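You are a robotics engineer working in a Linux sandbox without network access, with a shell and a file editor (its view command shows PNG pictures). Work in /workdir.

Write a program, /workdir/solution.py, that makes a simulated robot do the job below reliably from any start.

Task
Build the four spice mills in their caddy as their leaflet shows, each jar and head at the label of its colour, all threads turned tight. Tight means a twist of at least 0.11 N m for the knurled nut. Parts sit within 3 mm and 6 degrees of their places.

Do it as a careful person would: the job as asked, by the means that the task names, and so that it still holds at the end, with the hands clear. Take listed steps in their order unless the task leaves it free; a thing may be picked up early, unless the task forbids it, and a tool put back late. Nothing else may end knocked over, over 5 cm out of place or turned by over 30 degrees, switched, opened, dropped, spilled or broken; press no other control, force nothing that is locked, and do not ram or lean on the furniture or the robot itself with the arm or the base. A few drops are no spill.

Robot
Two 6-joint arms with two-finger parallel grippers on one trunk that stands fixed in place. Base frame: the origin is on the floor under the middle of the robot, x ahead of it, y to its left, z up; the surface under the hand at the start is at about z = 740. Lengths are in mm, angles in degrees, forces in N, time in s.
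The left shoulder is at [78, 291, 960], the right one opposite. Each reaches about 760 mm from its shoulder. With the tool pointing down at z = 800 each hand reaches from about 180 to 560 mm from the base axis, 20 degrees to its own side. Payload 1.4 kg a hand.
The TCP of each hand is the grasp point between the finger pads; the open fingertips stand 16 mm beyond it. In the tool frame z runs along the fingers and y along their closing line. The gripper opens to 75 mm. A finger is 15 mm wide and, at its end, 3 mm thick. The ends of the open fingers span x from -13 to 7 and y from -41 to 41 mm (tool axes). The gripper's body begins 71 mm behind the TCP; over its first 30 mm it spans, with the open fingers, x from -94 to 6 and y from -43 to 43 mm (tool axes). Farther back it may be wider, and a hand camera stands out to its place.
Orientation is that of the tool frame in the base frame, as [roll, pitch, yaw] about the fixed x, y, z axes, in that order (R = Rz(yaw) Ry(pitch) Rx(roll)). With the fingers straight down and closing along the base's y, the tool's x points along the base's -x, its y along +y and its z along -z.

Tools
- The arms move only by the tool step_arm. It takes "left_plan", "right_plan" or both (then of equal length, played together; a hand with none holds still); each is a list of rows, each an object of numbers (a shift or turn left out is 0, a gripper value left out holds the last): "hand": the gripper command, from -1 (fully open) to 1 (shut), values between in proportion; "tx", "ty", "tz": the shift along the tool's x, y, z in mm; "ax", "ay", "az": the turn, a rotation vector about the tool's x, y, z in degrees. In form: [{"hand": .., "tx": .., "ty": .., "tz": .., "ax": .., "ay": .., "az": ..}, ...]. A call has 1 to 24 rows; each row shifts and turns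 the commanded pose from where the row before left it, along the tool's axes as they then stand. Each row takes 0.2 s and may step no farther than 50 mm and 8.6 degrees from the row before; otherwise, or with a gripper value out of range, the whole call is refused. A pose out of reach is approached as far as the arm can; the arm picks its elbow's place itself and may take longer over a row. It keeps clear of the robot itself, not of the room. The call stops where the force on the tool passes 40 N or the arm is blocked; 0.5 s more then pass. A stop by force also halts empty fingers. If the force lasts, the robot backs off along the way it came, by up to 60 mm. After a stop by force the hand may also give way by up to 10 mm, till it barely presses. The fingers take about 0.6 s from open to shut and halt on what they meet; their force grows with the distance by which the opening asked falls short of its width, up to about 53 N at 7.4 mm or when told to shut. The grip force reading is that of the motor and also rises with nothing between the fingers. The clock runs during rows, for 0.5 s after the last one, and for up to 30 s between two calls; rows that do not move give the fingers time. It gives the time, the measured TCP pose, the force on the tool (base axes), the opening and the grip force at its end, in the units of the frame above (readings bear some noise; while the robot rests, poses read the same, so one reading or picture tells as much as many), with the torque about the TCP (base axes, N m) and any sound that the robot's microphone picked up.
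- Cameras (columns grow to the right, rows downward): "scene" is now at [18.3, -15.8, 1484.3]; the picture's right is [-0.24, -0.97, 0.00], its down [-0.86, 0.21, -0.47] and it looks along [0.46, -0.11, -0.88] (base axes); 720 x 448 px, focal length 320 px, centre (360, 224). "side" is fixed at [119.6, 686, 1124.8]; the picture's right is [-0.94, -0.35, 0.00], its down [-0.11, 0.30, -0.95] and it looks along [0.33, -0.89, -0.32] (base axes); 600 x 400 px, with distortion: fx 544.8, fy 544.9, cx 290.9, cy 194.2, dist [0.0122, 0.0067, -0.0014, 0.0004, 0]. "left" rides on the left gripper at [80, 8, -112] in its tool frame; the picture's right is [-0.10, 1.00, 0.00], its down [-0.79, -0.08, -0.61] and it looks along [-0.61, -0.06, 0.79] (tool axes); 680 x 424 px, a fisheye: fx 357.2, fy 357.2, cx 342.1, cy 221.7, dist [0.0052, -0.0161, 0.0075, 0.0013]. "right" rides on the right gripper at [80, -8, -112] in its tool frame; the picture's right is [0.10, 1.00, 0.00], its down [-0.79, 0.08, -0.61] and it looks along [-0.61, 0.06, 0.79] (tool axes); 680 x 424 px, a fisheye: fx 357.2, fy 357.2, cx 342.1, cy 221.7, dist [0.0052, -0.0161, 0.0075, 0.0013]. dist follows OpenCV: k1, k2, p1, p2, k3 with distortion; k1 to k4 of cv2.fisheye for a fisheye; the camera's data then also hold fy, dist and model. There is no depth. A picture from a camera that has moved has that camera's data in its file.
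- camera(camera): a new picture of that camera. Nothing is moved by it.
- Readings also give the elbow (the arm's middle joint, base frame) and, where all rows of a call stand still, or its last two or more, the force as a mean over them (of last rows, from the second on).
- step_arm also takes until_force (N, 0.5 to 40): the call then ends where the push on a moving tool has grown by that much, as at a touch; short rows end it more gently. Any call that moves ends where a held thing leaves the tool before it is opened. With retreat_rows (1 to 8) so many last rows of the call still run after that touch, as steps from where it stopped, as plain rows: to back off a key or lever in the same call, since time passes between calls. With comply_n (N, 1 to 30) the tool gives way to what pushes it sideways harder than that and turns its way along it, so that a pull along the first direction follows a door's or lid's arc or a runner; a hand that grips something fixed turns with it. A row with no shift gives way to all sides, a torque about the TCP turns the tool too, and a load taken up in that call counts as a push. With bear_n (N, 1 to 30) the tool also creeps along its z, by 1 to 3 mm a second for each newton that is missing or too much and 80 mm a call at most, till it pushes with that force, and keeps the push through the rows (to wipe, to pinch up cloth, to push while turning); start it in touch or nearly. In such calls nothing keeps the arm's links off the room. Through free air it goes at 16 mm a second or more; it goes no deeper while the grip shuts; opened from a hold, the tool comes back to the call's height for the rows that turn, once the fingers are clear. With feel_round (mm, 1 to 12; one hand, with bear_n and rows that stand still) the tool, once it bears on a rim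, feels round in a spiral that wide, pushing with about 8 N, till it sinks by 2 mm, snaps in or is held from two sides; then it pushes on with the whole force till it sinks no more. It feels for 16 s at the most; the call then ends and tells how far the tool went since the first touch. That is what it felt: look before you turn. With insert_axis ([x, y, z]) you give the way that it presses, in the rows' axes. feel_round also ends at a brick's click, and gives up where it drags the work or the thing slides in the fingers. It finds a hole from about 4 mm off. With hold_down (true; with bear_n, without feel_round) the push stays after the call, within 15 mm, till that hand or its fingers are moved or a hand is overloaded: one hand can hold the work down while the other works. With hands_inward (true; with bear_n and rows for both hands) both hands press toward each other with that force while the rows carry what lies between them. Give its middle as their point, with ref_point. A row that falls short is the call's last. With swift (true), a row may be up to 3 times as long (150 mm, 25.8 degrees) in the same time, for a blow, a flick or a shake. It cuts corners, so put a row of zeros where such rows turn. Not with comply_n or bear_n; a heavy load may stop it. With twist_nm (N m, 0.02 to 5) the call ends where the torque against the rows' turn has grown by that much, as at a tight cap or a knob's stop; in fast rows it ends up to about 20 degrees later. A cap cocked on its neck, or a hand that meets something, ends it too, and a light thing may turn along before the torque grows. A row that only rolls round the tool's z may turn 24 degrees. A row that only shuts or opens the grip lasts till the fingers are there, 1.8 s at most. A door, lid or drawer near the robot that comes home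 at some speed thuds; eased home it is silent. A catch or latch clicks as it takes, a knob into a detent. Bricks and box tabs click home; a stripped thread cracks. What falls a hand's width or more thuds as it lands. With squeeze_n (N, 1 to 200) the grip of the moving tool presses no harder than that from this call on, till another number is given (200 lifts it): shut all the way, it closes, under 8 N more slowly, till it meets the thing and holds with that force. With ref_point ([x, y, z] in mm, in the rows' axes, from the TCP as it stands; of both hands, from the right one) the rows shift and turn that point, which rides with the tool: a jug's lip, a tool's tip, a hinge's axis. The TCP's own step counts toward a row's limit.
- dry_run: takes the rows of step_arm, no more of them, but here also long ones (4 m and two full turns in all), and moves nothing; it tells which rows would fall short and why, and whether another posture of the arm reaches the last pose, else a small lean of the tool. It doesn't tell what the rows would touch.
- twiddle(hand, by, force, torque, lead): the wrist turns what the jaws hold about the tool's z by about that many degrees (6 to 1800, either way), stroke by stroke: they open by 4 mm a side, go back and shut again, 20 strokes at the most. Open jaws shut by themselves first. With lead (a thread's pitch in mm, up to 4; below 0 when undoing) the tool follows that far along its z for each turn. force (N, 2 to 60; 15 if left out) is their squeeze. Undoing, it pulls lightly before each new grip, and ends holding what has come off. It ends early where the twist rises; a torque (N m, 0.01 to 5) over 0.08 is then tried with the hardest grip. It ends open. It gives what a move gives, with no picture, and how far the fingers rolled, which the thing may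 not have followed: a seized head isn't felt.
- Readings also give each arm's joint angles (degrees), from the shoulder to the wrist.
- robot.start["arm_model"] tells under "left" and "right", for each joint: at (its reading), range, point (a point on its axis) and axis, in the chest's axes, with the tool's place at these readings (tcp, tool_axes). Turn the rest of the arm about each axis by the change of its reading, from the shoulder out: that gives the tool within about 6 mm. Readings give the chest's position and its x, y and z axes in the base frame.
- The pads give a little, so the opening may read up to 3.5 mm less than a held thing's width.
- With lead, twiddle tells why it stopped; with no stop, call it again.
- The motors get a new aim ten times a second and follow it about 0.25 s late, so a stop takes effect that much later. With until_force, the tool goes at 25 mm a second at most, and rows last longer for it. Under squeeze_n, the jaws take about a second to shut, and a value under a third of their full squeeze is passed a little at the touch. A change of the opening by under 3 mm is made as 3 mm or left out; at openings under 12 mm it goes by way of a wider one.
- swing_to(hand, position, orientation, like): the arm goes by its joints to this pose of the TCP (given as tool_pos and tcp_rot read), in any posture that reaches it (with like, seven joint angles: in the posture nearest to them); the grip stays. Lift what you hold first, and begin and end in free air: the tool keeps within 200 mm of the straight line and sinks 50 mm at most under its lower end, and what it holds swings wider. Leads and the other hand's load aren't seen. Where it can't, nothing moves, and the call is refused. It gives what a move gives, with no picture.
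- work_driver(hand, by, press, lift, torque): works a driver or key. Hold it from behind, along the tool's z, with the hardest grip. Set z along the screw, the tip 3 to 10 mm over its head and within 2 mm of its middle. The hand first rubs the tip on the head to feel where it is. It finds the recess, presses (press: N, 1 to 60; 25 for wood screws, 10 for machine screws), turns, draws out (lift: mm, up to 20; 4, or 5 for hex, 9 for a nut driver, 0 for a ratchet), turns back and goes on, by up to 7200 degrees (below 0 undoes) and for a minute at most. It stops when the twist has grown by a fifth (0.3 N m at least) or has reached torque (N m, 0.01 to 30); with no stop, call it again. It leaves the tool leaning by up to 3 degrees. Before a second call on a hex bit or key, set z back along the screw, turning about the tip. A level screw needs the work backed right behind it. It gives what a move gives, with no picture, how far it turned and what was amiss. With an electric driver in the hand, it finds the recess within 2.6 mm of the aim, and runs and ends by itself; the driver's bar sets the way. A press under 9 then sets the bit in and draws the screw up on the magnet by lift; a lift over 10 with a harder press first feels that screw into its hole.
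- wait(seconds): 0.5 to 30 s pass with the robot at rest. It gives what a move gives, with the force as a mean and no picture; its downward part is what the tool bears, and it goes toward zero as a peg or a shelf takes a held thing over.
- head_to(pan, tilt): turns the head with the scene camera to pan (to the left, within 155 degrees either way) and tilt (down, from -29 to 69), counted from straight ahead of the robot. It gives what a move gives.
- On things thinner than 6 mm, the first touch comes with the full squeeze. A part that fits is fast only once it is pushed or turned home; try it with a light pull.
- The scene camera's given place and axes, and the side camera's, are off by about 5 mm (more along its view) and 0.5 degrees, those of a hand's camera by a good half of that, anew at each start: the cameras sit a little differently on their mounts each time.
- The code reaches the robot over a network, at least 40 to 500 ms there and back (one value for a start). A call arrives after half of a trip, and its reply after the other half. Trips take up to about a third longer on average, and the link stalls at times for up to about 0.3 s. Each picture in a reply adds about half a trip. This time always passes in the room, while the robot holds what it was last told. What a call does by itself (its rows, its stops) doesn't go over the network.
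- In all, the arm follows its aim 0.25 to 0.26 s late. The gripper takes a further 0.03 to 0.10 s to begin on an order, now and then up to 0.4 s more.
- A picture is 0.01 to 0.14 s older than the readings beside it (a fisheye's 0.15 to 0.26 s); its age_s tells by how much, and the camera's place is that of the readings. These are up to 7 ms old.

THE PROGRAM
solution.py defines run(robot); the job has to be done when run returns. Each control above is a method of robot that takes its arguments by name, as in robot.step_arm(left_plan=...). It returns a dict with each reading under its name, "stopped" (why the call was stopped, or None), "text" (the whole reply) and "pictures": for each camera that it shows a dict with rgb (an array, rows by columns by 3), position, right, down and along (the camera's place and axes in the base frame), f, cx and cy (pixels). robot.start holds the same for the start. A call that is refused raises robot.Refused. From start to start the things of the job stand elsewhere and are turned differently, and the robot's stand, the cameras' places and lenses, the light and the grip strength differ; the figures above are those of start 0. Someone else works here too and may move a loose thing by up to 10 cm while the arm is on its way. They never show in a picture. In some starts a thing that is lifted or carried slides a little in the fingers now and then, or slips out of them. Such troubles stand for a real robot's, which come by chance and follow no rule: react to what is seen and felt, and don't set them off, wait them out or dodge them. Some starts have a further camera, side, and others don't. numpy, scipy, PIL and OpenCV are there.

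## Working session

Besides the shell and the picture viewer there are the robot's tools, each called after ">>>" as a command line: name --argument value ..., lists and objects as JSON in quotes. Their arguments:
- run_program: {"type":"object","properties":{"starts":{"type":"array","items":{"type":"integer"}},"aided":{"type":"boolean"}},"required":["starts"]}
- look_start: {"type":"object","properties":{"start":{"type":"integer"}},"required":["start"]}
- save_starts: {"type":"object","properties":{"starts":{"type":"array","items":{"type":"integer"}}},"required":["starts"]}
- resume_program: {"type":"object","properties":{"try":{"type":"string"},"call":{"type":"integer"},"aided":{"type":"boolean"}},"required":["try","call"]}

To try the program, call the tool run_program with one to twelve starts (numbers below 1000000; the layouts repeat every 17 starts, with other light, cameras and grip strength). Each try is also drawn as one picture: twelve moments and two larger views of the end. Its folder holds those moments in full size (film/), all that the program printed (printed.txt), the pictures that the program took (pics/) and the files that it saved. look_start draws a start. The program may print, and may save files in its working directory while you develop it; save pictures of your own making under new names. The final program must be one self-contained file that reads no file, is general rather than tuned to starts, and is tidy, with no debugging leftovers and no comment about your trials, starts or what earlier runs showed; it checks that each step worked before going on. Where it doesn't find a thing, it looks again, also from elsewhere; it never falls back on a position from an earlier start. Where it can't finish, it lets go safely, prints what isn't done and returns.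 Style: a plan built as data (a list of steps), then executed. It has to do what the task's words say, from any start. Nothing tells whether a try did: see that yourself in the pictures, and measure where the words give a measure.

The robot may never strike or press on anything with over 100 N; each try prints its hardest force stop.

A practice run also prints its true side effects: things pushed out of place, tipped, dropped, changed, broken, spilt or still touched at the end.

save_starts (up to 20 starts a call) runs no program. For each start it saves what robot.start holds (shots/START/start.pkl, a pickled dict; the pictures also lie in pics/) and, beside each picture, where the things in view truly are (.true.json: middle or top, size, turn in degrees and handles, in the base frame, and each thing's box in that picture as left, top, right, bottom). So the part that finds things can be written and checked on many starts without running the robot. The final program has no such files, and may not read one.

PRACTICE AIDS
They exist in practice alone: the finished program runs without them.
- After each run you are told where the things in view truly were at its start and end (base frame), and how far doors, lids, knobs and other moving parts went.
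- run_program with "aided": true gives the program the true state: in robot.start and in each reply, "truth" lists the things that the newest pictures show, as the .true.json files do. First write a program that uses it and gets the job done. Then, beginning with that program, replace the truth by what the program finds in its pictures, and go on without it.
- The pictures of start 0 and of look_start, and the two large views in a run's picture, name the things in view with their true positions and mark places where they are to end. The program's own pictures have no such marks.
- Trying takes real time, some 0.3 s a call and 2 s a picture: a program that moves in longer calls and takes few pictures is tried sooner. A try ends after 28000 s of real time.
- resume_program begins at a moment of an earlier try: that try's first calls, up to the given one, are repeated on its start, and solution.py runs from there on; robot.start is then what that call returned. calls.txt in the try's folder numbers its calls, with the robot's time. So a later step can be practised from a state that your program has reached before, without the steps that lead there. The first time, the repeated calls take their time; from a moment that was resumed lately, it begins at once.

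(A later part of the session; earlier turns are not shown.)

```bash
cd /workdir; cat src/50_*.py src/55_*.py
```

```text
# ---------------------------------------------------------------- keeping clear

def hand_balls(width):
    """Centres (tool frame) and radii of balls that stand for the hand, its wrist and its camera."""
    slices = [(16.5, -11, 3), (4, -17, 7), (-12, -28, 11), (-30, -42, 18), (-50, -64, 26), (-62, -90, 27)]
    balls = [(x, side * (width / 2 + y), z, 0) for z, back, thickness in slices
             for x in np.linspace(back, 6, 3) for y in (0, thickness) for side in (1, -1)]
    balls += [(x, y, -68, 2) for x in np.linspace(-92, 4, 5) for y in np.linspace(-40, 40, 5)]
    balls += [(-44, 0, -110, 42), (-44, 0, -166, 48), (15, 0, -122, 12), (45, 0, -122, 12), (84, 0, -118, 24)]
    return np.array(balls, float)


class Room:
    """What stands on and round the table, and the grips that have failed there in the present step."""

    CELL = 5.0
    # Seen from the caddy: the work area, and the place and heading of what bounds it behind, left and right.
    BAY = (-240, 205, -430, 470)
    WALLS = [(213, -70, 0), (760, 500, 90), (680, -640, -90)]

    def __init__(self):
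        self.things = [Thing("bench", (15, 0, 872))]
        self.area, self.free, self.failed = AREA, None, []

    def furnish(self, caddy, points):
        """Take in the caddy, its leaflet and the bay round them."""
        walls = [Thing("wall", caddy.place + caddy.axes @ [x, y, 0], caddy.axes @ about_z(yaw * DEG)) for x, y, yaw in self.WALLS]
        self.things += [caddy, *find_leaflet(points, caddy), *walls]
        self.area = np.repeat(caddy.place[:2], 2) + self.BAY

    def without(self, *things):
        return [thing for thing in self.things if thing not in things]

    def parts(self, kind):
        return [thing for thing in self.things if thing.kind == kind]

    def bare(self, views, things):
        """Which cells of the table look bare or lie by a known thing, and how many of the views show each."""
        cells = level_cells(self.area, self.CELL, TABLE)
        solid = [thing for thing in things if thing.kind in ("caddy", *TOPS)]
        apart = np.min([thing.distance(cells + 5 * UP) for thing in solid], 0)
        votes, count, hidden = 0, np.zeros(apart.shape), covered_by(solid)
        for view in views:
            pixels = view.project(cells)
            seen = view.shows(pixels)
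            seen[seen] = ~hidden(view, cells[seen])
            logs = np.log(sample(cv2.blur(view.rgb, (3, 3)), pixels) + 8.0)
            tint, bare = logs[..., 2] - logs[..., 0], seen & (apart > 8) & (apart < 20)
            if bare.sum() > 30:
                usual = np.median(tint[bare])
                votes, count = votes + (seen & (np.abs(tint - usual) < max(0.5 * abs(usual), 0.08))), count + seen
        known = np.min([thing.distance(cells + 5 * UP) for thing in things], 0) < 12
        return (votes > 0.35 * count) | known, count

    def map_table(self, views):
        """Note how far each spot of the table lies from anything that is not bare table or a known thing."""
        self.free = ndimage.distance_transform_edt(self.bare(views, self.things)[0]) * self.CELL

    def strays(self, views, known):
        """The places where something unknown now covers table that was bare."""
        bare, count = self.bare(views, known)
        labels, total = ndimage.label(~bare & (count > 1) & (self.free > self.CELL), np.ones((3, 3)))
        patches = [level_cells(self.area, self.CELL, TABLE)[labels == k + 1] for k in range(total)]
        return [patch.mean(0) for patch in patches if len(patch) > 3]

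    def shun(self, place):
        """Count a spot of the table as taken."""
        self.free = np.minimum(self.free, np.linalg.norm(level_cells(self.area, self.CELL, place[2]) - place, axis=-1))

    def bare_round(self, points):
        cells = (points[..., :2] - self.area[::2]) / self.CELL
        return ndimage.map_coordinates(self.free, np.moveaxis(cells, -1, 0), order=1, mode="nearest")

    def gap(self, tcp, rot, balls, things=None):
        """The least room (mm) that balls in the tool's frame have, at each of several poses; exact up to 30 mm."""
        points = tcp[..., None, :] + balls[:, :3] @ np.swapaxes(rot, -1, -2)
        x, y, z = np.moveaxis(points, -1, 0).astype(np.float32, order="C")
        room, reach = z - TABLE + 4, (balls[:, 3] + 30).astype(np.float32)
        extent = (np.linalg.norm(balls[:, :3], axis=1) + reach).max()
        for thing in self.things if things is None else things:
            if thing.kind in TOPS and not thing.fallen:
                (a, b, c), size = thing.place.tolist(), reach + 30
                near = (np.abs(x - a) < size) & (np.abs(y - b) < size) & (z < c + thing.length + reach)
            else:
                near = thing.distance(tcp) < extent
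            if near.any():
                room[near] = np.minimum(room[near], thing.distance(points[near]))
        return (room - balls[:, 3]).min(-1)

    def hand_gap(self, arm, tcp, rot, balls, things=None):
        """The least room that an arm's knuckle and the balls of its hand have, also from its shoulder and the other arm."""
        things = [*(self.things if things is None else things), arm.mate]
        knuckle = self.gap(arm.chain.knuckle(tcp, rot), rot, np.array([[0, 0, 0, 36.0]]), things)
        shoulder = np.linalg.norm(tcp + rot @ arm.mount[0] - arm.chain.shoulder(), axis=-1) - 85
        return np.min([knuckle, shoulder, self.gap(tcp, rot, balls, things)], 0)

    def crowding(self, tcp, rot, balls):
        """How far (mm) low parts of the hand come into the unknown things on the table."""
        points = tcp[..., None, :] + balls[:, :3] @ np.swapaxes(rot, -1, -2)
        depth = np.minimum(TABLE + 30 - points[..., 2], 8 - self.bare_round(points)) + balls[:, 3]
        return np.clip(depth.max(-1), 0, 10)


def find_leaflet(points, caddy):
    """The leaning plane of features behind the caddy."""
    local = (points - caddy.place) @ caddy.axes
    local = local[(np.abs(local - [170, 0, 180]) < [140, 280, 130]).all(1)]
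    terms, weights = np.c_[np.ones(len(local)), local[:, 1:]], np.ones(len(local))
    if len(local) < 100:
        return []
    for scale in (30, 10, 5, 3, 2, 2):
        plane = np.linalg.lstsq(terms * weights[:, None], local[:, 0] * weights, rcond=None)[0]
        weights = 1 / (1 + ((local[:, 0] - terms @ plane) / scale) ** 2)
    middles = span(100, 1)
    middle = middles[(np.clip(206 - np.abs(local[:, 1] - middles[:, None]), 0, 8) @ weights).argmax()]
    normal = unit(np.r_[1, -plane[1:]])
    level = unit(np.cross(UP, normal))
    foot = caddy.place + caddy.axes @ [plane[0] + plane[1] * middle, middle, 0]
    return [Thing("leaflet", foot, caddy.axes @ np.array([normal, level, np.cross(normal, level)]).T)]


# ---------------------------------------------------------------- choosing grips

PAD = np.array([-1.0, 0.0, 11.0])
# The height of the fingertips over a thing's foot, its width there, the opening, the squeeze and its mass (kg).
Hold = namedtuple("Hold", "height width opening squeeze mass")
GRIPS = {"jar": Hold(49, 44.7, 68, 30, 0.2), "ring": Hold(8, 29.4, 46, 15, 0.01), "cone": Hold(17.5, 14.3, 32, 25, 0.01),
         "head": Hold(10, 44.7, 62, 18, 0.03), "nut": Hold(2.5, 21.2, 38, 30, 0.01)}
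HOPELESS = 100.0
# Leans (degrees) of the tool from the axis of a standing thing, of a lying one and of one that is upside down.
LEANS = np.arange(-15, 56, 5)
TIPPED = np.r_[np.arange(-130, -29, 10), np.arange(30, 141, 10)]
UPTURNED = np.r_[np.arange(-180, -129, 10), np.arange(140, 171, 10)]
HEADINGS = span(135, 7.5) * DEG
RISES = np.array([0, 15, 30, 45, 65, 85, 105, 125, 150.0])


def grip_pose(thing, rot):
    """Where the TCP stands when the tool, with these axes, holds a thing with its fingertips off the table."""
    hold, axis = GRIPS[thing.kind], thing.axes[:, 2]
    tips = rot @ (np.array([[4.5, 0, 16], [-10, 0, 16]]) - PAD).T
    from_foot = (rot[..., 2] @ axis > 0.25) & (thing.kind in FLAT_TOPPED)
    along = np.where(from_foot, thing.length - hold.height - (axis @ tips).max(-1), hold.height - (axis @ tips).min(-1))
    lift = np.maximum(2.5 - hold.width / 2 - (UP @ tips).min(-1), 0)
    return thing.place + along[..., None] * axis + lift[..., None] * (UP - axis[2] * axis) - rot @ PAD


def lane(tcp, rot, rise):
    """The way out of a working pose: straight up at first, then also back along the tool."""
    rise = np.asarray(rise)[..., None]
    return tcp + np.minimum(rise, 45) * UP + np.maximum(rise - 45, 0) * unit(UP - rot[..., 2])


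def posture_cost(arm, q):
    low, high = arm.chain.limits.T + arm.offsets
    tight = np.minimum(np.minimum(q - low, high - q).min(-1), (q[..., 2] - arm.offsets[2] - STRAIGHT - 12 * DEG) / 2) / DEG
    return np.maximum(12 - tight, 0) / 8 + ((q[..., 4] / DEG - 90) / 45) ** 2 + (q[..., 5] / DEG / 90) ** 2


class Grip:
    """A way for an arm to hold a thing: the lean from its axis, the tool's axes, the lane's length, the room to turn."""

    def __init__(self, arm, lean, rot, opening, rise, arc, cost):
        self.arm, self.lean, self.rot, self.opening = arm, lean, rot, opening
        self.rise, self.arc, self.cost = rise, arc, cost

    def pose(self, thing, rise=0.0):
        return lane(grip_pose(thing, self.rot), self.rot, rise), self.rot


def free_arcs(room, arm, nut, rot, others):
    """For each lean and heading, how far the tool can turn clockwise about a nut."""
    free = True
    for rise in (-4, 14):
        tcp = grip_pose(nut, rot) + rise * UP
        free &= arm.serves(tcp, rot) & (room.hand_gap(arm, tcp, rot, hand_balls(GRIPS["nut"].opening), others) > 6)
    free = free.reshape(-1, len(HEADINGS))
    arcs = np.zeros(free.shape)
    for k in range(1, len(HEADINGS)):
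        arcs[:, k] = (arcs[:, k - 1] + HEADINGS[k] - HEADINGS[k - 1]) * (free[:, k] & free[:, k - 1])
    return np.minimum(arcs, 180 * DEG).ravel()


def grips_at(room, arm, thing, beside, leans, opening):
    """The usable grips on a thing, among the things beside it; its supports may be touched."""
    if thing.lying:
        headings, slants = np.pi * (leans < 0), leans - 90 * np.sign(leans)
        rot = thing.axes @ attitude(headings, leans * DEG)
    else:
        leans, headings = lattice(leans, thing.yaw + span(180, 90) * DEG if thing.kind == "jar" else HEADINGS).T
        slants = wrap(leans + 180 * thing.fallen, 360)
        rot = attitude(headings, slants * DEG)
    others = [other for other in beside if other not in thing.supports]
    screwed = thing.kind == "nut" and bool(thing.supports)
    arcs = free_arcs(room, arm, thing, rot, others) if screwed else np.full(len(rot), np.pi)
    tcp = lane(grip_pose(thing, rot)[:, None], rot[:, None], RISES)
    reached = arm.serves(tcp, np.broadcast_to(rot[:, None], tcp.shape + (3,)))
    kept = reached[:, :4].all(1) & (arcs > 50 * DEG)
    if not kept.any():
        return []
    leans, arcs, rot, tcp, reached = leans[kept], arcs[kept], rot[kept][:, None], tcp[kept], reached[kept]
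    sideways = np.abs(wrap(headings[kept] - thing.yaw)) > 45 * DEG
    balls = hand_balls(opening)
    carried = thing.place + tcp - tcp[:, :1], thing.axes, np.pad(thing.hull(), ((0, 0), (0, 1)))
    gap = room.hand_gap(arm, tcp, rot, balls, others)
    gap[:, 0] = np.minimum(gap[:, 0], room.gap(tcp[:, 0], rot[:, 0], hand_balls(0), others))
    gap[:, 1:] = np.minimum(gap, room.gap(*carried, others))[:, 1:]
    spare = np.minimum(room.hand_gap(arm, tcp, rot, balls, [*beside, thing]), room.gap(*carried, beside))
    least = np.minimum.accumulate(gap, 1)
    usable = np.cumprod(reached, 1) * (least > -4) * (spare > 8) * (RISES >= 45)
    cramped = np.maximum(20 - spare, 0) / 4 + np.maximum(10 - least, 0) / 3 + np.maximum(3 - least, 0)
    end = np.where(usable, cramped, np.inf).argmin(1)
    cost = (posture_cost(arm, arm.chain.solve(tcp[:, 0], rot[:, 0])) + (1 + screwed) * ((slants[kept] - 10) / 25) ** 2
            + cramped[np.arange(len(end)), end] + room.crowding(tcp[:, 0], rot[:, 0], balls) / 3
            + (np.pi - arcs) / (35 * DEG) + (GRIPS[thing.kind].opening - opening) / 6)
    if thing.supports:
        cost += 5 * (sideways & (thing.kind == "jar")) + np.maximum(leans - 35, 0) / 2.5
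    for failed in room.failed:
        cost += 2 * (failed.arm is arm) * (np.linalg.norm(turn_of(rot[:, 0] @ failed.rot.T), axis=1) < 25 * DEG)
    return [Grip(arm, leans[k], rot[k, 0], opening, RISES[end[k]], arcs[k], cost[k]) for k in np.flatnonzero(usable.any(1))]


def grips_on(room, arms, thing, beside, leans=LEANS):
    """The best grip on a thing for each arm and lean; where room is short, also with the fingers less wide."""
    best, leans = {}, TIPPED if thing.lying else UPTURNED if thing.fallen else leans
    for opening in (GRIPS[thing.kind].opening, GRIPS[thing.kind].width + 11):
        if least_cost(best) > 6:
            for grip in [grip for arm in arms.values() for grip in grips_at(room, arm, thing, beside, leans, opening)]:
                key = grip.arm.side, grip.lean
                best[key] = min(grip, best.get(key, grip), key=lambda grip: grip.cost)
    return best


def least_cost(grips):
    return min((grip.cost for grip in grips.values()), default=HOPELESS)


def best_pair(takes, gives):
    """The cost and the two grips of the cheapest pair that has arm and lean in common."""
    pairs = [(takes[key].cost + gives[key].cost, takes[key], gives[key]) for key in takes if key in gives]
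    return min(pairs, key=lambda pair: pair[0], default=(HOPELESS, None, None))


def cheapest(legs):
    """Of some legs, each a cost, two grips and an end, the one that costs least."""
    return min(legs, key=lambda leg: leg[0], default=(HOPELESS, None, None, None))


def free_spots(room, beside, radius, count=14):
    """Bare spots of the table, spread out, those near both arms first."""
    cells = level_cells(room.area, 10.0, TABLE).reshape(-1, 3)
    space = np.min([other.distance(cells + 5 * UP) for other in beside] + [room.bare_round(cells)], 0) - radius
    merit = np.hypot(cells[:, 0] - 330, cells[:, 1] + 50) - 4 * np.minimum(space, 40)
    spots = []
    for k in np.argsort(merit):
        if space[k] > 15 and len(spots) < count and all(np.linalg.norm(cells[k] - spot) > 55 for spot in spots):
            spots.append(cells[k])
    return spots


def stops_for(room, arms, thing, beside, leans=LEANS):
    """The thing as it would stand on each bare spot, with the grips on it there."""
    for spot in free_spots(room, beside, np.linalg.norm(thing.hull()[:, :2], axis=1).max()):
        for yaw in span(30, 30) * DEG if thing.kind == "jar" else [0.0]:
            stop = stood(thing.kind, spot, yaw)
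            yield stop, grips_on(room, arms, stop, beside, leans)


def plan_landing(room, arms, thing, takes):
    """How to stand a thing that is held in one of some grips: that grip, a grip to give it and its pose as it is let go.

    A squat thing may be let go aslant, for it falls back. What cannot be stood is put down for a better grip.
    """
    def land(stop, there, slack, later=0.0):
        for put, slant in itertools.product(there.values(), span(slack * squat, 10)):
            take = takes.get((put.arm.side, put.lean + slant))
            if take:
                pose = aslant(stop, turn(slant * DEG * put.rot[:, 1]))
                legs.append((take.cost + put.cost + abs(slant) / slack + later, take, put, pose))

    def retake(there, most):
        return 9 + least_cost({key: grip for key, grip in there.items() if abs(grip.lean) <= most})

    beside, squat, legs = room.without(thing), thing.kind != "jar", []
    for stop, there in stops_for(room, arms, thing, beside, np.arange(-60, 61, 10)):
        land(stop, there, 30)
    spots = free_spots(room, beside, max(TOPS[thing.kind][0] / 2, 23))
    if cheapest(legs)[0] > 12:
        for stop in [laid(thing.kind, spot, heading) for spot in spots for heading in np.arange(0, 360, 30) * DEG]:
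            there = grips_on(room, arms, stop, beside)
            land(stop, there, 10, retake(there, 70 if squat else 50))
    if cheapest(legs)[0] > 30 and thing.kind in FLAT_TOPPED:
        for stop in [upturned(stood(thing.kind, spot)) for spot in spots]:
            there = grips_on(room, arms, stop, beside)
            land(stop, there, 10, 15 + retake(there, 140))
    _, take, put, stop = cheapest(legs)
    if take is None:
        raise Trouble(f"there is no way to stand the {thing} on the table")
    return take, put, stop


def plan_carry(room, arms, thing, goal):
    """The next leg on a thing's way to its goal: a grip to take it, a grip to give it and where it then stands.

    Where no one grip serves both ends well, the leg ends on a bare spot of the table.
    """
    beside = room.without(thing)
    takes, gives = grips_on(room, arms, thing, beside), grips_on(room, arms, goal, beside)
    legs = [(*best_pair(takes, gives), goal)]
    if legs[0][0] > least_cost(takes) + least_cost(gives) + 4:
        for stop, there in stops_for(room, arms, thing, beside):
            (first, take, put), (second, retake, _) = best_pair(takes, there), best_pair(there, gives)
            if take and retake:
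                legs.append((3 + first + second - 0.5 * (put.cost + retake.cost), take, put, stop))
    _, take, give, end = cheapest(legs)
    if take is None:
        raise Trouble(f"no arm can {'bring' if takes else 'take'} the {thing}")
    return take, give, end
```

```bash
cd /workdir; cat src/60_*.py
```

```text
# ---------------------------------------------------------------- moving about and looking

# Poses for the first look round: TCP, heading, lean and sway.
SURVEY = {
    "right": [(290, -460, 950, -10, -6, 0), (400, -470, 920, 25, 25, 6), (430, -350, 900, -30, 38, -5), (330, -330, 900, 45, 0, 5),
              (400, -260, 900, -55, 5, 0), (260, -200, 970, -15, -10, -8), (430, -180, 920, 5, 22, 8), (380, -120, 910, 70, 10, -6),
              (400, -60, 930, -40, 8, 0), (440, -20, 950, 15, 38, -6), (290, -30, 940, 45, -2, 8), (370, 70, 940, 10, 20, 0)],
    "left": [(280, 260, 970, -20, -8, 0), (420, 280, 940, -45, 15, 6), (450, 220, 950, 5, 38, -6), (370, 170, 930, 40, 5, 6),
             (260, 130, 960, -10, -6, -8), (430, 110, 930, -10, 20, 0), (380, 60, 930, -85, 8, -6), (450, 20, 940, -30, 40, 8),
             (370, 10, 930, 15, 14, 0), (290, -30, 940, -55, 4, 6), (380, -110, 925, -20, 30, -6)]}
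SURE = {"jar": 0.55, "head": 0.78, "ring": 0.78, "cone": 0.62, "nut": 0.66, "caddy": 0.8}
PLAIN = 0.93
OVERHEAD = 134.0


class Hands:
    """Both arms in their room; one works while the other waits aside."""

    def __init__(self, robot):
        self.arms = {side: Arm(robot, side) for side in ("left", "right")}
        self.room = Room()
        self.busy = None
        self.load = None

    def bulk(self, width):
        return hand_balls(width) if self.load is None else np.r_[hand_balls(width), self.load.balls()]

    def travel(self, arm, tcp, rot, width=None):
        """Go to a pose in free air, drawing up over all that stands on the table."""
        if self.busy is not arm:
            self.park()
            arm.anchor()
        self.busy = arm
        ends, balls = (arm.links(), arm.joints_for(tcp, rot)), np.r_[self.bulk(arm.width), hand_balls(width or arm.width)]

        def drawn_up(q, share):
            high = q.copy()
            high[1:4] = 3 * DEG, 95 * DEG, min(q[1:4].sum() - 98 * DEG, arm.ranges()[1][3] - 6 * DEG)
            return q + share * (high - q)

        def poses(start, end):
            path = np.linspace(start, end, int(np.abs(end - start).max() / DEG / 2) + 2)
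            return map(np.array, zip(*map(arm.chain.pose, path)))

        def gaps(start, end):
            return self.room.hand_gap(arm, *poses(start, end), balls)

        shares = (0, 0.1, 0.2, 0.35, 0.5, 0.75, 1)
        leads = [{share: gaps(q, drawn_up(q, share)) for share in shares} for q in ends]
        ways = []
        for pair in sorted(itertools.product(shares, shares), key=sum):
            vias = [drawn_up(q, share) for q, share in zip(ends, pair)]
            if self.room.gap(*poses(*vias), balls, []).min() < OVERHEAD and sum(pair) < 2:
                continue
            gap = np.r_[leads[0][pair[0]], gaps(*vias), leads[1][pair[1]][::-1]]
            steps = np.arange(len(gap))
            wanted = np.minimum(24, np.minimum(gap[0] + 1.5 * steps, gap[-1] + 1.5 * steps[::-1]) - 4)
            ways.append(((gap - wanted).min(), vias))
            DEV.setdefault('gaps', {})[ways[-1][0]] = gap  #DEV
            if ways[-1][0] > 0:
                break
        spare, vias = max(ways, key=lambda way: way[0])
        g = DEV.pop('gaps')[spare]; spare < 0 and note('TIGHT WAY', round(spare, 1), 'least', round(g.min(), 1), 'at', g.argmin(), 'of', len(g))  #DEV
        if spare < -14:
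            raise Trouble(f"the {arm.side} arm has no free way")
        goals = [via for via, end in zip(vias, ends) if np.abs(via - end).max() > DEG]
        arm.sweep(*goals, ends[1], hand=None if width is None else 1 - width / 37.5)

    def park(self):
        if self.busy is not None:
            self.travel(self.busy, *self.busy.aside)
            self.busy = None

    def look_at(self, place, unlike=(), distance=230, arms=None):
        """A new view of a place, from a clear line of sight and another side than some earlier views."""
        heading, lean, away = lattice(span(120, 15) * DEG, np.arange(-10, 51, 10) * DEG, distance + np.array([0, 50, 100, 160])).T
        rot = attitude(heading, lean)
        sight = rot @ [-np.sin(17 * DEG), 0, np.cos(17 * DEG)]
        eye = place - away[:, None] * sight
        tcp = eye - rot @ [80, 0, -112]
        probes = place - np.arange(20, 200, 12.0)[:, None, None] * sight
        blocking = [thing for thing in self.room.things if thing.distance(place) > 12 or thing.kind not in TOPS]
        cost = away / 100 + ((np.arccos(-sight[:, 2]) / DEG - 35) / 25) ** 2
        cost += np.clip(12 - np.min([thing.distance(probes).min(0) for thing in blocking], 0), 0, 20) / 5
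        for view in unlike:
            cost += np.maximum(40 - np.arccos(np.clip(sight @ unit(place - view.place), -1, 1)) / DEG, 0) / 12
        choices = []
        for arm in arms or self.arms.values():
            q = arm.chain.solve(tcp, rot)
            free = arm.reaches(q) & (self.room.hand_gap(arm, tcp, rot, hand_balls(75)) > 28)
            total = np.where(free, cost + 0.5 * posture_cost(arm, q) + 1.0 * (arm is not self.busy), np.inf)
            choices.append((total.min(), arm, total.argmin()))
        total, arm, k = min(choices, key=lambda choice: choice[0])
        if total == np.inf:
            return []
        self.travel(arm, tcp[k], rot[k], 75)
        return [arm.look()]

    def move_frame(self, rot, shift, views):
        """Turn and shift the frame in which the arms, some views and the things are told."""
        for arm in self.arms.values():
            arm.chain.tilt, arm.chain.shift = rot @ arm.chain.tilt, rot @ arm.chain.shift + shift
        for view in views:
            view.tcp, view.tool = rot @ view.tcp + shift, rot @ view.tool
            view.place, view.axes = rot @ view.place + shift, rot @ view.axes
        for thing in self.room.things[1:]:
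            thing.place = rot @ thing.place + shift

    def look_round(self):
        views = []
        for arm in self.arms.values():
            arm.hold_still()
            arm.sweep(arm.chain.solve(*arm.aside))
        for side, poses in SURVEY.items():
            arm = self.arms[side]
            for *tcp, heading, lean, sway in poses:
                arm.sweep(arm.chain.solve(np.array(tcp, float), attitude(heading * DEG, lean * DEG) @ turn([sway * DEG, 0, 0])))
                views.append(arm.look())
            arm.sweep(arm.chain.solve(*arm.aside))
        return views

    def take_stock(self, views, upward=0.0):
        """List the parts that the views show for sure; gives the doubtful ones that might make up the full count."""
        jars = self.room.parts("jar")
        self.room.things = [thing for thing in self.room.things if thing.kind not in TOPS]
        doubtful = []
        for kind in TOPS:
            found = candidates(kind, views, self.room.area, self.room.things, jars if kind == "jar" else (), upward=upward)
            sure = [thing for thing in found if thing.score > SURE[kind] and thing.seen > 1][:4]
            note(kind, [(t.place.round().tolist(), round(t.score, 2), t.seen) for t in found[:6]])  #DEV
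            self.room.things += sure
            doubtful += [thing for thing in found if thing not in sure][:2 * (4 - len(sure))]
        return doubtful

    def guesses(self, thing, views):
        """Where a part may be, by some views and by closer ones that are added to them: on either end, or on its side."""
        known = self.room.without(thing)
        for found in candidates(thing.kind, views, self.room.area, known, count=6)[:3]:
            views += self.look_at(found.place, nearby(views, found.place, 300))
            poses = [found, upturned(found)] if thing.kind in FLAT_TOPPED else [found]
            yield max((refine(pose, nearby(views, pose.place), hidden=covered_by(known)) for pose in poses), key=score_of)
            if thing.kind != "jar":
                yield find_lying(thing.kind, nearby(views, found.place), found.place, known)
        if self.room.free is not None:
            for place in sorted(self.room.strays(views, known), key=lambda place: np.linalg.norm(place - thing.place))[:3]:
                for _ in range(3):
                    views += self.look_at(place + 15 * UP, nearby(views, place, 280), 200)
                yield find_lying(thing.kind, nearby(views, place, 330), place, known)

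    def search(self, thing):
        """Look for a loose part round its last place, then all over the table; gives the new views."""
        views, (front, back, right, left) = [], self.room.area
        near = lattice(thing.place[0] + np.array([-40, 40]), thing.place[1] + np.array([-50, 50]), [TABLE])
        for places in (near, lattice(np.linspace(front + 70, back - 90, 3), np.linspace(right + 60, left - 60, 6), [TABLE])):
            for place in places:
                views += self.look_at(place, nearby(views, place, 300), 280)
            likely = []
            for found in self.guesses(thing, views):
                note('candidate', found, found.place, found.axes[:, 2], round(found.score, 2), found.seen)  #DEV
                snap(f'candidate {found.kind} {found.score:.2f}', views[-1], found)  #DEV
                if found.score > max(SURE[thing.kind], 0.72 * found.fallen) and found.seen > 1 + found.fallen:
                    likely.append(found)
                    if found.score > PLAIN:
                        break
            if likely:
                found = max(likely, key=score_of)
                thing.place, thing.axes = found.place, found.axes
                self.room.things = [*self.room.without(thing), thing]
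                return views
        raise Trouble(f"the {thing} cannot be found")

    def survey(self):
        """Calibrate the arms, level their frame on the table and find everything."""
        self.park()
        self.room, views = Room(), self.look_round()
        points = calibrate(self.arms, views)
        self.caddy = find_caddy(views)
        if self.caddy.score < SURE["caddy"]:
            raise Trouble("the caddy was not found")
        self.room.furnish(self.caddy, points)
        self.move_frame(np.eye(3), (TABLE - self.caddy.place[2]) * UP, views)
        self.take_stock(views, upward=4)
        marks = np.array([thing.place for thing in self.room.things if thing.kind in ("caddy", "ring", "cone", "head")])
        middle = marks.mean(0)
        slope = np.linalg.lstsq(np.r_[marks[:, :2] - middle[:2], 100 * np.eye(2)], np.r_[marks[:, 2] - middle[2], 0, 0], rcond=None)[0]
        rot = turn([-slope[1], slope[0], 0])
        self.move_frame(rot, np.r_[middle[:2], TABLE] - rot @ middle, views)
        note('level', slope / DEG, middle, [round(t.place[2] - TABLE, 1) for t in self.room.things[1:]])  #DEV
        corners = [(-120, 330), (0, 330), (120, 290), (65, 100), (65, -100), (120, -290), (0, -330), (-120, -330)]
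        for x, y in corners * 2:
            place = self.caddy.place + self.caddy.axes @ [x, y, 10]
            good = [view for view in nearby(views, place, 330) if view.shows(view.project(place[None]))[0]
                    and not covered_by(self.room.things)(view, place[None])[0]]
            if len(good) < 3:
                views += self.look_at(place, good, 260)
        for _ in range(3):
            doubtful = self.take_stock(views)
            if not doubtful:
                break
            for thing in doubtful:
                views += self.look_at(thing.place, nearby(views, thing.place, 300))
        for kind in TOPS:
            while len(self.room.parts(kind)) < len(COLOURS):
                views += self.search(Thing(kind, self.caddy.place))
        refine(self.caddy, nearby(views, self.caddy.place), 1, 1, hidden=covered_by(self.room.without(self.caddy)))
        self.room.map_table(views)
        self.name_things(views)

    def name_things(self, views):
        patch = lattice(span(1, 0.5), span(1, 0.5))
        spots = {"head": circle(10, 30, 12)[0],
                 "jar": np.concatenate([np.c_[np.full(25, 22.5), patch * [15, 7] + [0, 40.5]] @ axes for axes in QUARTERS])}
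        for kind, points in spots.items():
            things = self.room.parts(kind)
            hidden = covered_by(self.room.things)
            seen = [colour_at(thing.place + points @ thing.axes.T, nearby(views, thing.place), hidden) for thing in things]
            for thing, colour in zip(things, name_colours(seen)):
                thing.colour = colour
            note(kind, seen, [t.colour for t in things])  #DEV
        labels = [self.caddy.place + np.c_[patch * [6, 28] + [LABELS, y], np.full(25, FLOOR)] @ self.caddy.axes.T for y in POCKETS]
        seen = [colour_at(points, nearby(views, self.caddy.place), covered_by(self.room.things)) for points in labels]
        self.pockets = dict(zip(name_colours(seen), POCKETS))
        note('pockets', seen, self.pockets)  #DEV
```

```bash
cd /workdir; cat src/70_*.py
```

```text
# ---------------------------------------------------------------- taking and giving

# What a part is aimed by, and its seat over that thing's foot; over the seat, the heights of its mouth, aim and release.
WayIn = namedtuple("WayIn", "base seat mouth aim release")
WAYS_IN = {"jar": WayIn("caddy", FLOOR, 16, 32, 0), "ring": WayIn("jar", 85, 6.3, 45, 0.5), "cone": WayIn("jar", 85, 34.5, 50, 4),
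           "head": WayIn("jar", 83, 9, 45, 0.5), "nut": WayIn("head", 30, 5.8, 22, 0)}
NUDGES = [(0, 0), (0, 0), (1.5, 0), (-1.5, 0), (0, 1.5), (0, -1.5), (3, 0), (-3, 0)]
FAINT, ABSENT = 0.5, 0.3
# How far off (mm) a thing may be at the first view of it, at the second and at the last.
ROUGH, NEAR, FINE = 4.0, 2.0, 1.0
ASKEW = 12 * DEG


class Missing(Trouble):
    """A thing is not where it was last seen."""

    def __init__(self, thing):
        super().__init__(f"the {thing} is not where it was")
        self.thing = thing


class Unseen(Trouble):
    """A thing lies outside the picture, or behind something."""


def base_of(part):
    return next(thing for thing in part.supports if thing.kind == WAYS_IN[part.kind].base)


def mouth_of(goal):
    return goal.place + (WAYS_IN[goal.kind].mouth if goal.supports else 0.0) * UP


class Skills(Hands):
    """Taking, bringing and screwing, each steered by the hand's camera."""

    def __init__(self, robot):
        super().__init__(robot)
        self.mills = {colour: [] for colour in COLOURS}
        self.carried = self.grip = self.over = self.unchecked = None
        self.threaded = False

    def in_hand(self, arm):
        tcp, rot = arm.pose()
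        return Thing(self.load.kind, tcp + rot @ self.load.place, rot @ self.load.axes)

    def hold(self, arm, thing):
        tcp, rot = arm.pose()
        self.load = Thing(thing.kind, (thing.place - tcp) @ rot, rot.T @ thing.axes)

    def holds(self, arm, kind):
        return abs(arm.width - GRIPS[kind].width) < 3

    def locate(self, view, thing, doubt, hiding=()):
        turning = {"jar": 1.0, "caddy": 0.15}.get(thing.kind, 2.0 * thing.lying) * min(doubt, 3)
        hidden = covered_by([*self.room.without(thing), *hiding] + [thing] * int(thing.lying))
        found = fit(thing, view, (doubt, doubt, min(doubt, 2), 0, 0, turning), 2 + 2 * doubt, hidden)
        note('spot', thing, found.place - thing.place, round(wrap(found.yaw - thing.yaw, np.pi / 6) / DEG, 1), round(found.score, 2))  #DEV
        snap(f'spot {thing.kind} {found.score:.2f}', view, found, *hiding)  #DEV
        return found

    def spot(self, view, thing, doubt, hiding=()):
        """Correct where a standing thing is by a close view; gives the shift. The first view has to show it well."""
        found = self.locate(view, thing, doubt, hiding)
        if doubt == ROUGH and not found.seen:
            raise Unseen(f"the {thing} is out of sight")
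        if found.seen and found.score < (FAINT if doubt == ROUGH else ABSENT):
            raise Missing(thing)
        if found.score < FAINT:
            return np.zeros(3)
        shift = found.place - thing.place
        thing.place, thing.axes = found.place, found.axes
        return shift

    def check_neighbours(self, view, thing, shift):
        """Make sure that the loose things round a thing still stand where they did, or seem shifted as it does."""
        shifts = lattice(span(5, 1), span(5, 1), [0])
        scores = []  #DEV
        for other in self.room.without(thing):
            if other.kind in TOPS and not other.supports and np.linalg.norm(other.place - view.place) < 300:
                match = Match(OUTLINES[other.kind], [view], other.place, other.axes, covered_by(self.room.without(other)))
                whole = len(outline(OUTLINES[other.kind], (view.place - other.place) @ other.axes)[0])
                if match.count > 0.8 * whole:
                    score = match(other.place + np.r_[shifts, shifts + shift], other.axes).max()
                    scores.append((other.kind, round(float(score), 2)))  #DEV
                    if score < 0.4:
                        snap(f'neighbour {other.kind} {score:.2f}', view, other)  #DEV
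                        raise Missing(other)
        note('neighbours', scores)  #DEV

    def check_load(self, arm, view, doubt):
        """Correct how the load sits in the fingers by a view."""
        held, play = self.in_hand(arm), max(0.6 * doubt, 0.9)
        if not self.holds(arm, held.kind):
            snap(f'lost {held.kind}', view, held)  #DEV
            raise Trouble(f"the {held} has slipped out")
        found = fit(held, view, (play, 0.4, play, 0.4, 1.5 + play / 2, 0), 2 + play, frame=view.tool)
        if found.score < PLAIN:
            slid = fit_slid(held, view)
            found = slid if slid.score > found.score + 0.2 else found
        note('load', found.kind, (found.place - held.place) @ view.tool, turn_of(view.tool.T @ found.axes @ held.axes.T @ view.tool) / DEG, round(found.score, 2), arm.width)  #DEV
        snap(f'load {found.kind} {found.score:.2f}', view, found)  #DEV
        self.hold(arm, found)

    def check_way_up(self, view, part):
        """Make sure that a part stands on the end that it is thought to."""
        hidden = covered_by(self.room.without(part))
        same, other = (fit(pose, view, (1, 1, 1, 0, 0, 0), 3, hidden) for pose in (part, upturned(part)))
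        note('way up', round(same.score, 2), round(other.score, 2))  #DEV
        if other.score > same.score + 0.15:
            part.place, part.axes = other.place, other.axes
            raise Trouble(f"the {part} is the other way up")

    def take(self, thing, grip):
        """Go down a grip's lane, shut the fingers on a thing and lift it."""
        arm, hold, self.grip = grip.arm, GRIPS[thing.kind], grip
        self.travel(arm, *grip.pose(thing, grip.rise), grip.opening)
        view, yaw = arm.look(), thing.yaw
        self.check_neighbours(view, thing, self.spot(view, thing, ROUGH))
        if thing.kind == "jar" or thing.lying:
            grip.rot = about_z(thing.yaw - yaw) @ grip.rot
        if grip.rise > 45:
            arm.glide(*grip.pose(thing, 45))
            self.spot(arm.look(), thing, NEAR)
        arm.glide(*grip.pose(thing, 3), free=False)
        view = arm.look()
        self.spot(view, thing, NEAR)
        if thing.kind in FLAT_TOPPED and not (thing.lying or thing.supports):
            self.check_way_up(view, thing)
        tcp, rot = grip.pose(thing, 1)
        arm.settle(tcp + rot @ PAD, rot, PAD, (1.2, 1.2, 1.2, 2, 2, 2.5))
        miss = arm.miss(tcp + rot @ PAD, rot, PAD)
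        note('take miss', miss, felt(arm))  #DEV
        if np.linalg.norm(miss[:2]) > 5 or abs(miss[2]) > (10 if thing.kind == "jar" else 4):
            raise Trouble(f"the fingers do not get down to the {thing}")
        arm.shut(hold.squeeze)
        note('shut', felt(arm))  #DEV
        if not self.holds(arm, thing.kind):
            raise Trouble(f"the fingers did not get hold of the {thing}")
        self.hold(arm, thing)
        axis = self.load.axes[:, 2]
        self.load.axes = turn(axis[1] * np.cross([0, 1, 0], axis)) @ self.load.axes
        self.load.place[1], self.carried, arm.mass = 0, thing, hold.mass
        self.room.things.remove(thing)
        self.leave(thing, grip)
        note('lifted', self.load.place, felt(arm))  #DEV
        self.check_hold(thing, grip)

    def check_hold(self, thing, grip):
        """Look at a thing that was just lifted, and put it back if it has slid far in the fingers."""
        before = (PAD - self.load.place) @ self.load.axes
        self.check_load(grip.arm, grip.arm.look(), ROUGH)
        slide = np.linalg.norm((PAD - self.load.place) @ self.load.axes - before)
        note('slide', round(slide, 1))  #DEV
        if slide > max(GRIPS[thing.kind].width / 4, 6) and not (thing.fallen or thing.supports):
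            self.over = stood(thing.kind, thing.place, thing.yaw)
            self.set_down(grip, self.over)
            raise Trouble(f"the {thing} slid in the fingers and was put back")

    def leave(self, thing, grip):
        for rise in sorted({45, grip.rise}):
            grip.arm.glide(*grip.pose(thing, rise))

    def withdraw(self, arm):
        """Draw the hand up out of wherever it is."""
        tcp, rot = arm.pose()
        if self.room.gap(tcp, rot, self.bulk(arm.width), []) > OVERHEAD:
            return
        way = lane(tcp, rot, RISES)
        usable = np.cumprod(arm.reaches(arm.chain.solve(way, np.tile(rot, (len(way), 1, 1))), 0.0))
        gaps = self.room.hand_gap(arm, way, rot, self.bulk(arm.width))
        end = RISES[np.argmax(usable * (100 + np.minimum(gaps, 20) + np.minimum(RISES, 45) / 5))]
        for rise in sorted({min(end, 45), end} - {0}):
            arm.glide(lane(tcp, rot, rise), rot)

    def tool_for(self, goal, rot):
        """The pose of the tool, near these axes, that brings the load to a goal."""
        righting = np.cross(rot @ self.load.axes[:, 2], goal.axes[:, 2])
        rot = turn(unit(righting) * min(np.linalg.norm(righting), ASKEW)) @ rot
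        if goal.kind == "jar":
            axes = goal.axes.T @ rot @ self.load.axes
            rot = turn(-wrap(np.arctan2(axes[1, 0], axes[0, 0]), np.pi / 2) * goal.axes[:, 2]) @ rot
        return goal.place - rot @ self.load.place, rot

    def sight(self, grip, goal, doubt):
        """Correct the load and its goal by a new view, and give that view."""
        view = grip.arm.look()
        self.check_load(grip.arm, view, doubt)
        askew = grip.rot @ self.load.axes[:, 2] @ goal.axes[:, 2] < np.cos(ASKEW if goal.supports else 2 * ASKEW)
        if askew and not self.threaded:
            raise Trouble(f"the {self.carried} has swung in the fingers")
        if goal.supports:
            base = base_of(goal)
            offset = (goal.place - base.place) @ base.axes
            self.spot(view, base, doubt, [self.in_hand(grip.arm)])
            goal.place, goal.axes = base.place + base.axes @ offset, base.axes
        return view

    def lower(self, grip, goal, height, nudge=(0, 0)):
        """Steer the load toward a height over the mouth of its goal; gives how far aside and how high it then stands."""
        arm, rot = grip.arm, self.tool_for(goal, grip.rot)[1]
        aim = mouth_of(goal) + np.cross(rot[:, 1], UP) * nudge[0] + rot[:, 1] * nudge[1]
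        arm.steer(aim + height * UP, rot, self.load.place, free=self.in_hand(arm).place[2] > aim[2] + 1.5)
        offset = self.in_hand(arm).place - aim
        note('lower', round(height, 1), nudge, offset, felt(arm))  #DEV
        if arm.reply[arm.side + "_ft_force"][2] > 16 and offset[2] > 6:
            raise Trouble(f"something holds up the hand with the {self.carried}")
        return np.linalg.norm(offset[:2]), offset[2]

    def bring(self, grip, goal, aim):
        """Carry the load down a grip's lane to a height from which its goal is seen well."""
        arm, self.grip = grip.arm, grip
        if self.over is not goal:
            tcp, rot = self.tool_for(goal, grip.rot)
            self.travel(arm, lane(tcp, rot, grip.rise), rot)
            self.over = goal
        try:
            self.sight(grip, goal, ROUGH)
            doubt = NEAR
        except Unseen:
            doubt = ROUGH
        if grip.rise > aim + 10 or doubt == ROUGH:
            for rise in sorted({max(aim, 45), aim}, reverse=True):
                tcp, rot = self.tool_for(goal, grip.rot)
                arm.glide(lane(tcp, rot, rise), rot)
            self.sight(grip, goal, doubt)

    def home_in(self, grip, goal, nudge=(0, 0)):
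        """Bring the load to just over the mouth of its goal, correcting its aim as it sinks."""
        tcp, rot = self.tool_for(goal, grip.rot)
        grip.arm.glide(tcp + mouth_of(goal) - goal.place + 7 * UP, rot, 4, free=False)
        self.sight(grip, goal, FINE)
        for wanted, near in ((4.5, 0.8), (3, 0.8), (2.5, 1.3), (2.5, 1.8), (2.5, 0)):
            aside, height = self.lower(grip, goal, wanted, nudge)
            if aside < near and height < 6:
                break

    def enters(self, grip, goal, nudge):
        """Come down gently on the mouth of a goal; tells whether the load went in."""
        self.home_in(grip, goal, nudge)
        for depth in (5.5, 7.5):
            aside, height = self.lower(grip, goal, -depth, nudge)
            if aside > 4 or height < max(-4.5, 2.8 - WAYS_IN[goal.kind].mouth):
                return aside <= 4
        return False

    def insert(self, grip, goal):
        """Bring the load through its mouth down to its seat, aiming anew where it is held up."""
        way = WAYS_IN[goal.kind]
        self.bring(grip, goal, way.aim)
        if not any(self.enters(grip, goal, nudge) for nudge in NUDGES):
            raise Trouble(f"the {goal} does not go in")
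        for push in (0, 2, 4):
            if self.in_hand(grip.arm).place[2] > goal.place[2] + way.release + 2.5:
                tcp, rot = self.tool_for(goal, grip.rot)
                grip.arm.glide(tcp + (way.release - push) * UP, rot, 3, free=False)
                note('seated', self.in_hand(grip.arm).place - goal.place, felt(grip.arm))  #DEV
        if self.in_hand(grip.arm).place[2] > goal.place[2] + way.release + 4:
            raise Trouble(f"the {goal} sticks on its way in")

    def let_go(self, arm, goal):
        """Open the fingers, and note that what they carried now stands at a goal."""
        thing = self.carried
        self.carried, self.load, self.over, self.threaded, arm.mass = None, None, None, False, 0.0
        thing.place, thing.axes, thing.supports = mouth_of(goal) if goal.kind == "nut" else goal.place, goal.axes, goal.supports
        self.room.things.append(thing)
        if thing.supports:
            self.mills[goal.colour].append(thing)
            self.unchecked = thing
        arm.open(min(GRIPS[goal.kind].width + 15, self.grip.opening))

    def set_down(self, grip, stop):
        """Put the load on the table; a spot where it does not get down is not tried again."""
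        try:
            self.bring(grip, stop, 45)
            self.home_in(grip, stop)
            self.lower(grip, stop, -1)
            if self.lower(grip, stop, -3)[1] > 5:
                raise Trouble(f"the {stop} does not get down to the table")
        except Trouble:
            self.room.shun(stop.place)
            raise
        self.let_go(grip.arm, stop.rest or stop)
        self.leave(stop, grip)

    def seating(self, view, part, doubt):
        """How high (mm) and how aslant (degrees) a part stands in its seat, by a view."""
        base = base_of(part)
        part.place = part.place + self.spot(view, base, doubt)
        level = base.place[2] + WAYS_IN[part.kind].seat
        if part.kind != "jar":
            part.place[:2] = base.place[:2]
        play = {"jar": (1.2, 1.2, 3, 2, 2, 2), "nut": (0.15, 0.15, 2, 0.5, 0.5, 0)}.get(part.kind, (0.4, 0.4, 3, 2, 2, 0))
        found = fit(part, view, play, 4, covered_by(self.room.without(part)))
        height, slant = found.place[2] - level, np.arccos(found.axes[2, 2]) / DEG
        note('seating', part, found.place - part.place, 'height', round(height, 2), 'slant', round(slant, 1), 'score', round(found.score, 2))  #DEV
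        snap(f'seat {part.kind} {found.score:.2f} h{height:.1f}', view, found, base)  #DEV
        if found.score < FAINT:
            raise Missing(part)
        part.place[2] = found.place[2] if part.kind == "nut" or height > 3.2 else level
        if part.kind == "jar":
            part.place[:2], part.axes = found.place[:2], about_z(found.yaw)
        return height, slant

    def sits_right(self, view, part, doubt):
        height, slant = self.seating(view, part, doubt)
        return height < {"jar": 6.0, "nut": 7.5}.get(part.kind, 3.2) and slant < 5

    def swing(self, arm, place, point, rot, start, end):
        """Turn the tool about the upright through a place, where a point of the tool stays."""
        rots = about_z(np.r_[np.linspace(start, end, int(abs(end - start) / DEG / 6.5) + 2)[1:], end]) @ rot
        arm.follow(arm.joints_for(place - rots @ point, rots), free=False)
        return arm.reply[arm.side + "_moment"][2]

    def is_fast(self, grip, goal):
        """Pull lightly at the nut in hand; it is fast if the head stays put in the hand's view as the hand rises."""
        arm, head = grip.arm, base_of(goal)
        before = self.sight(grip, goal, NEAR).project(goal.place)
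        note('nut offset', self.in_hand(arm).place - goal.place)  #DEV
        tcp, rot = arm.pose()
        for pull in (5, 8, 11, 14):
            arm.glide(tcp + pull * UP, rot, 2, free=False)
            if arm.pose()[0][2] > tcp[2] + 3:
                break
        view = arm.look()
        after = view.project(self.locate(view, head, NEAR, [self.in_hand(arm)]).place + goal.place - head.place)
        note('pull', pull, arm.pose()[0] - tcp, 'moved', after - before, 'if loose', view.project(goal.place) - before, felt(arm))  #DEV
        if np.linalg.norm(after - before) > np.linalg.norm(after - view.project(goal.place)):
            return False
        arm.glide(tcp - UP, rot, 2, free=False)
        return True

    def start_thread(self, grip, goal):
        """Set the nut in hand on its spindle and give it a first turn, aiming anew till it is fast."""
        arm = grip.arm
        self.bring(grip, goal, WAYS_IN["nut"].aim)
        for nudge in NUDGES:
            self.home_in(grip, goal, nudge)
            self.threaded = True
            for depth in (2.5, 4.5):
                self.lower(grip, goal, -depth, nudge)
            rot, point = self.tool_for(goal, grip.rot)[1], self.load.place
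            top = np.r_[self.in_hand(arm).place[:2], mouth_of(goal)[2]]
            self.swing(arm, top - 4.5 * UP, point, rot, 0, -grip.arc)
            note('first turn', self.in_hand(arm).place - goal.place, felt(arm))  #DEV
            if self.is_fast(grip, goal):
                self.let_go(arm, goal)
            self.swing(arm, top + 5 * UP, point, rot, -grip.arc, 0)
            self.threaded = False
            if not self.carried:
                return
        raise Trouble("the nut does not take its thread")

    def turn_tight(self, nut, grip):
        """Turn a nut down by strokes, till it lies on its head and the twist has grown well past tight; gives that growth."""
        arm, rot = grip.arm, grip.rot
        point = (nut.place - grip.pose(nut)[0]) @ rot
        running, hard, squeeze, idle, peak = [0.06], [False], 35, 0, 0.0
        for _ in range(45):
            height, _ = self.seating(arm.look(), nut, NEAR)
            if sum(hard[-3:]) >= 2 and height < 1.5:
                return peak - np.median(running)
            idle += height < 0.4
            if idle > 2:
                squeeze, idle = min(squeeze + 10, 50), 0
            arm.settle(nut.place + 1.5 * UP, rot, point, (1.0, 1.0, 1.2, 2, 2, 5), 3)
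            arm.shut(squeeze)
            if not self.holds(arm, "nut"):
                raise Trouble("the fingers did not get hold of the nut")
            tcp, now = arm.pose()
            held, angle = (nut.place - tcp) @ now * [1, 0, 1], 0.0
            before, twists = felt(arm), []  #DEV
            while angle > 10 * DEG - grip.arc:
                end = max(angle - (np.pi if height > 1.5 else 15 * DEG if any(hard[-2:]) else 30 * DEG), -grip.arc)
                twist, angle = self.swing(arm, nut.place - 1.0 * UP, held, rot, angle, end), end
                twists.append(twist)  #DEV
                hard.append(height <= 1.5 and twist > np.median(running) + 0.15)
                if height > 1.5:
                    running.append(twist)
                else:
                    peak = max(peak, twist)
                if sum(hard[-3:]) >= 2:
                    break
            note('stroke', round(height, 2), squeeze, 'twists', twists, 'held', held - point, self.in_tool(arm, held) - nut.place, before, felt(arm))  #DEV
            arm.open(grip.opening)
            self.swing(arm, nut.place + 4 * UP, point, rot, angle, 0)
        raise Trouble("the nut does not get tight")

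    def in_tool(self, arm, point):  #DEV
        tcp, rot = arm.pose(); return tcp + rot @ point  #DEV
```

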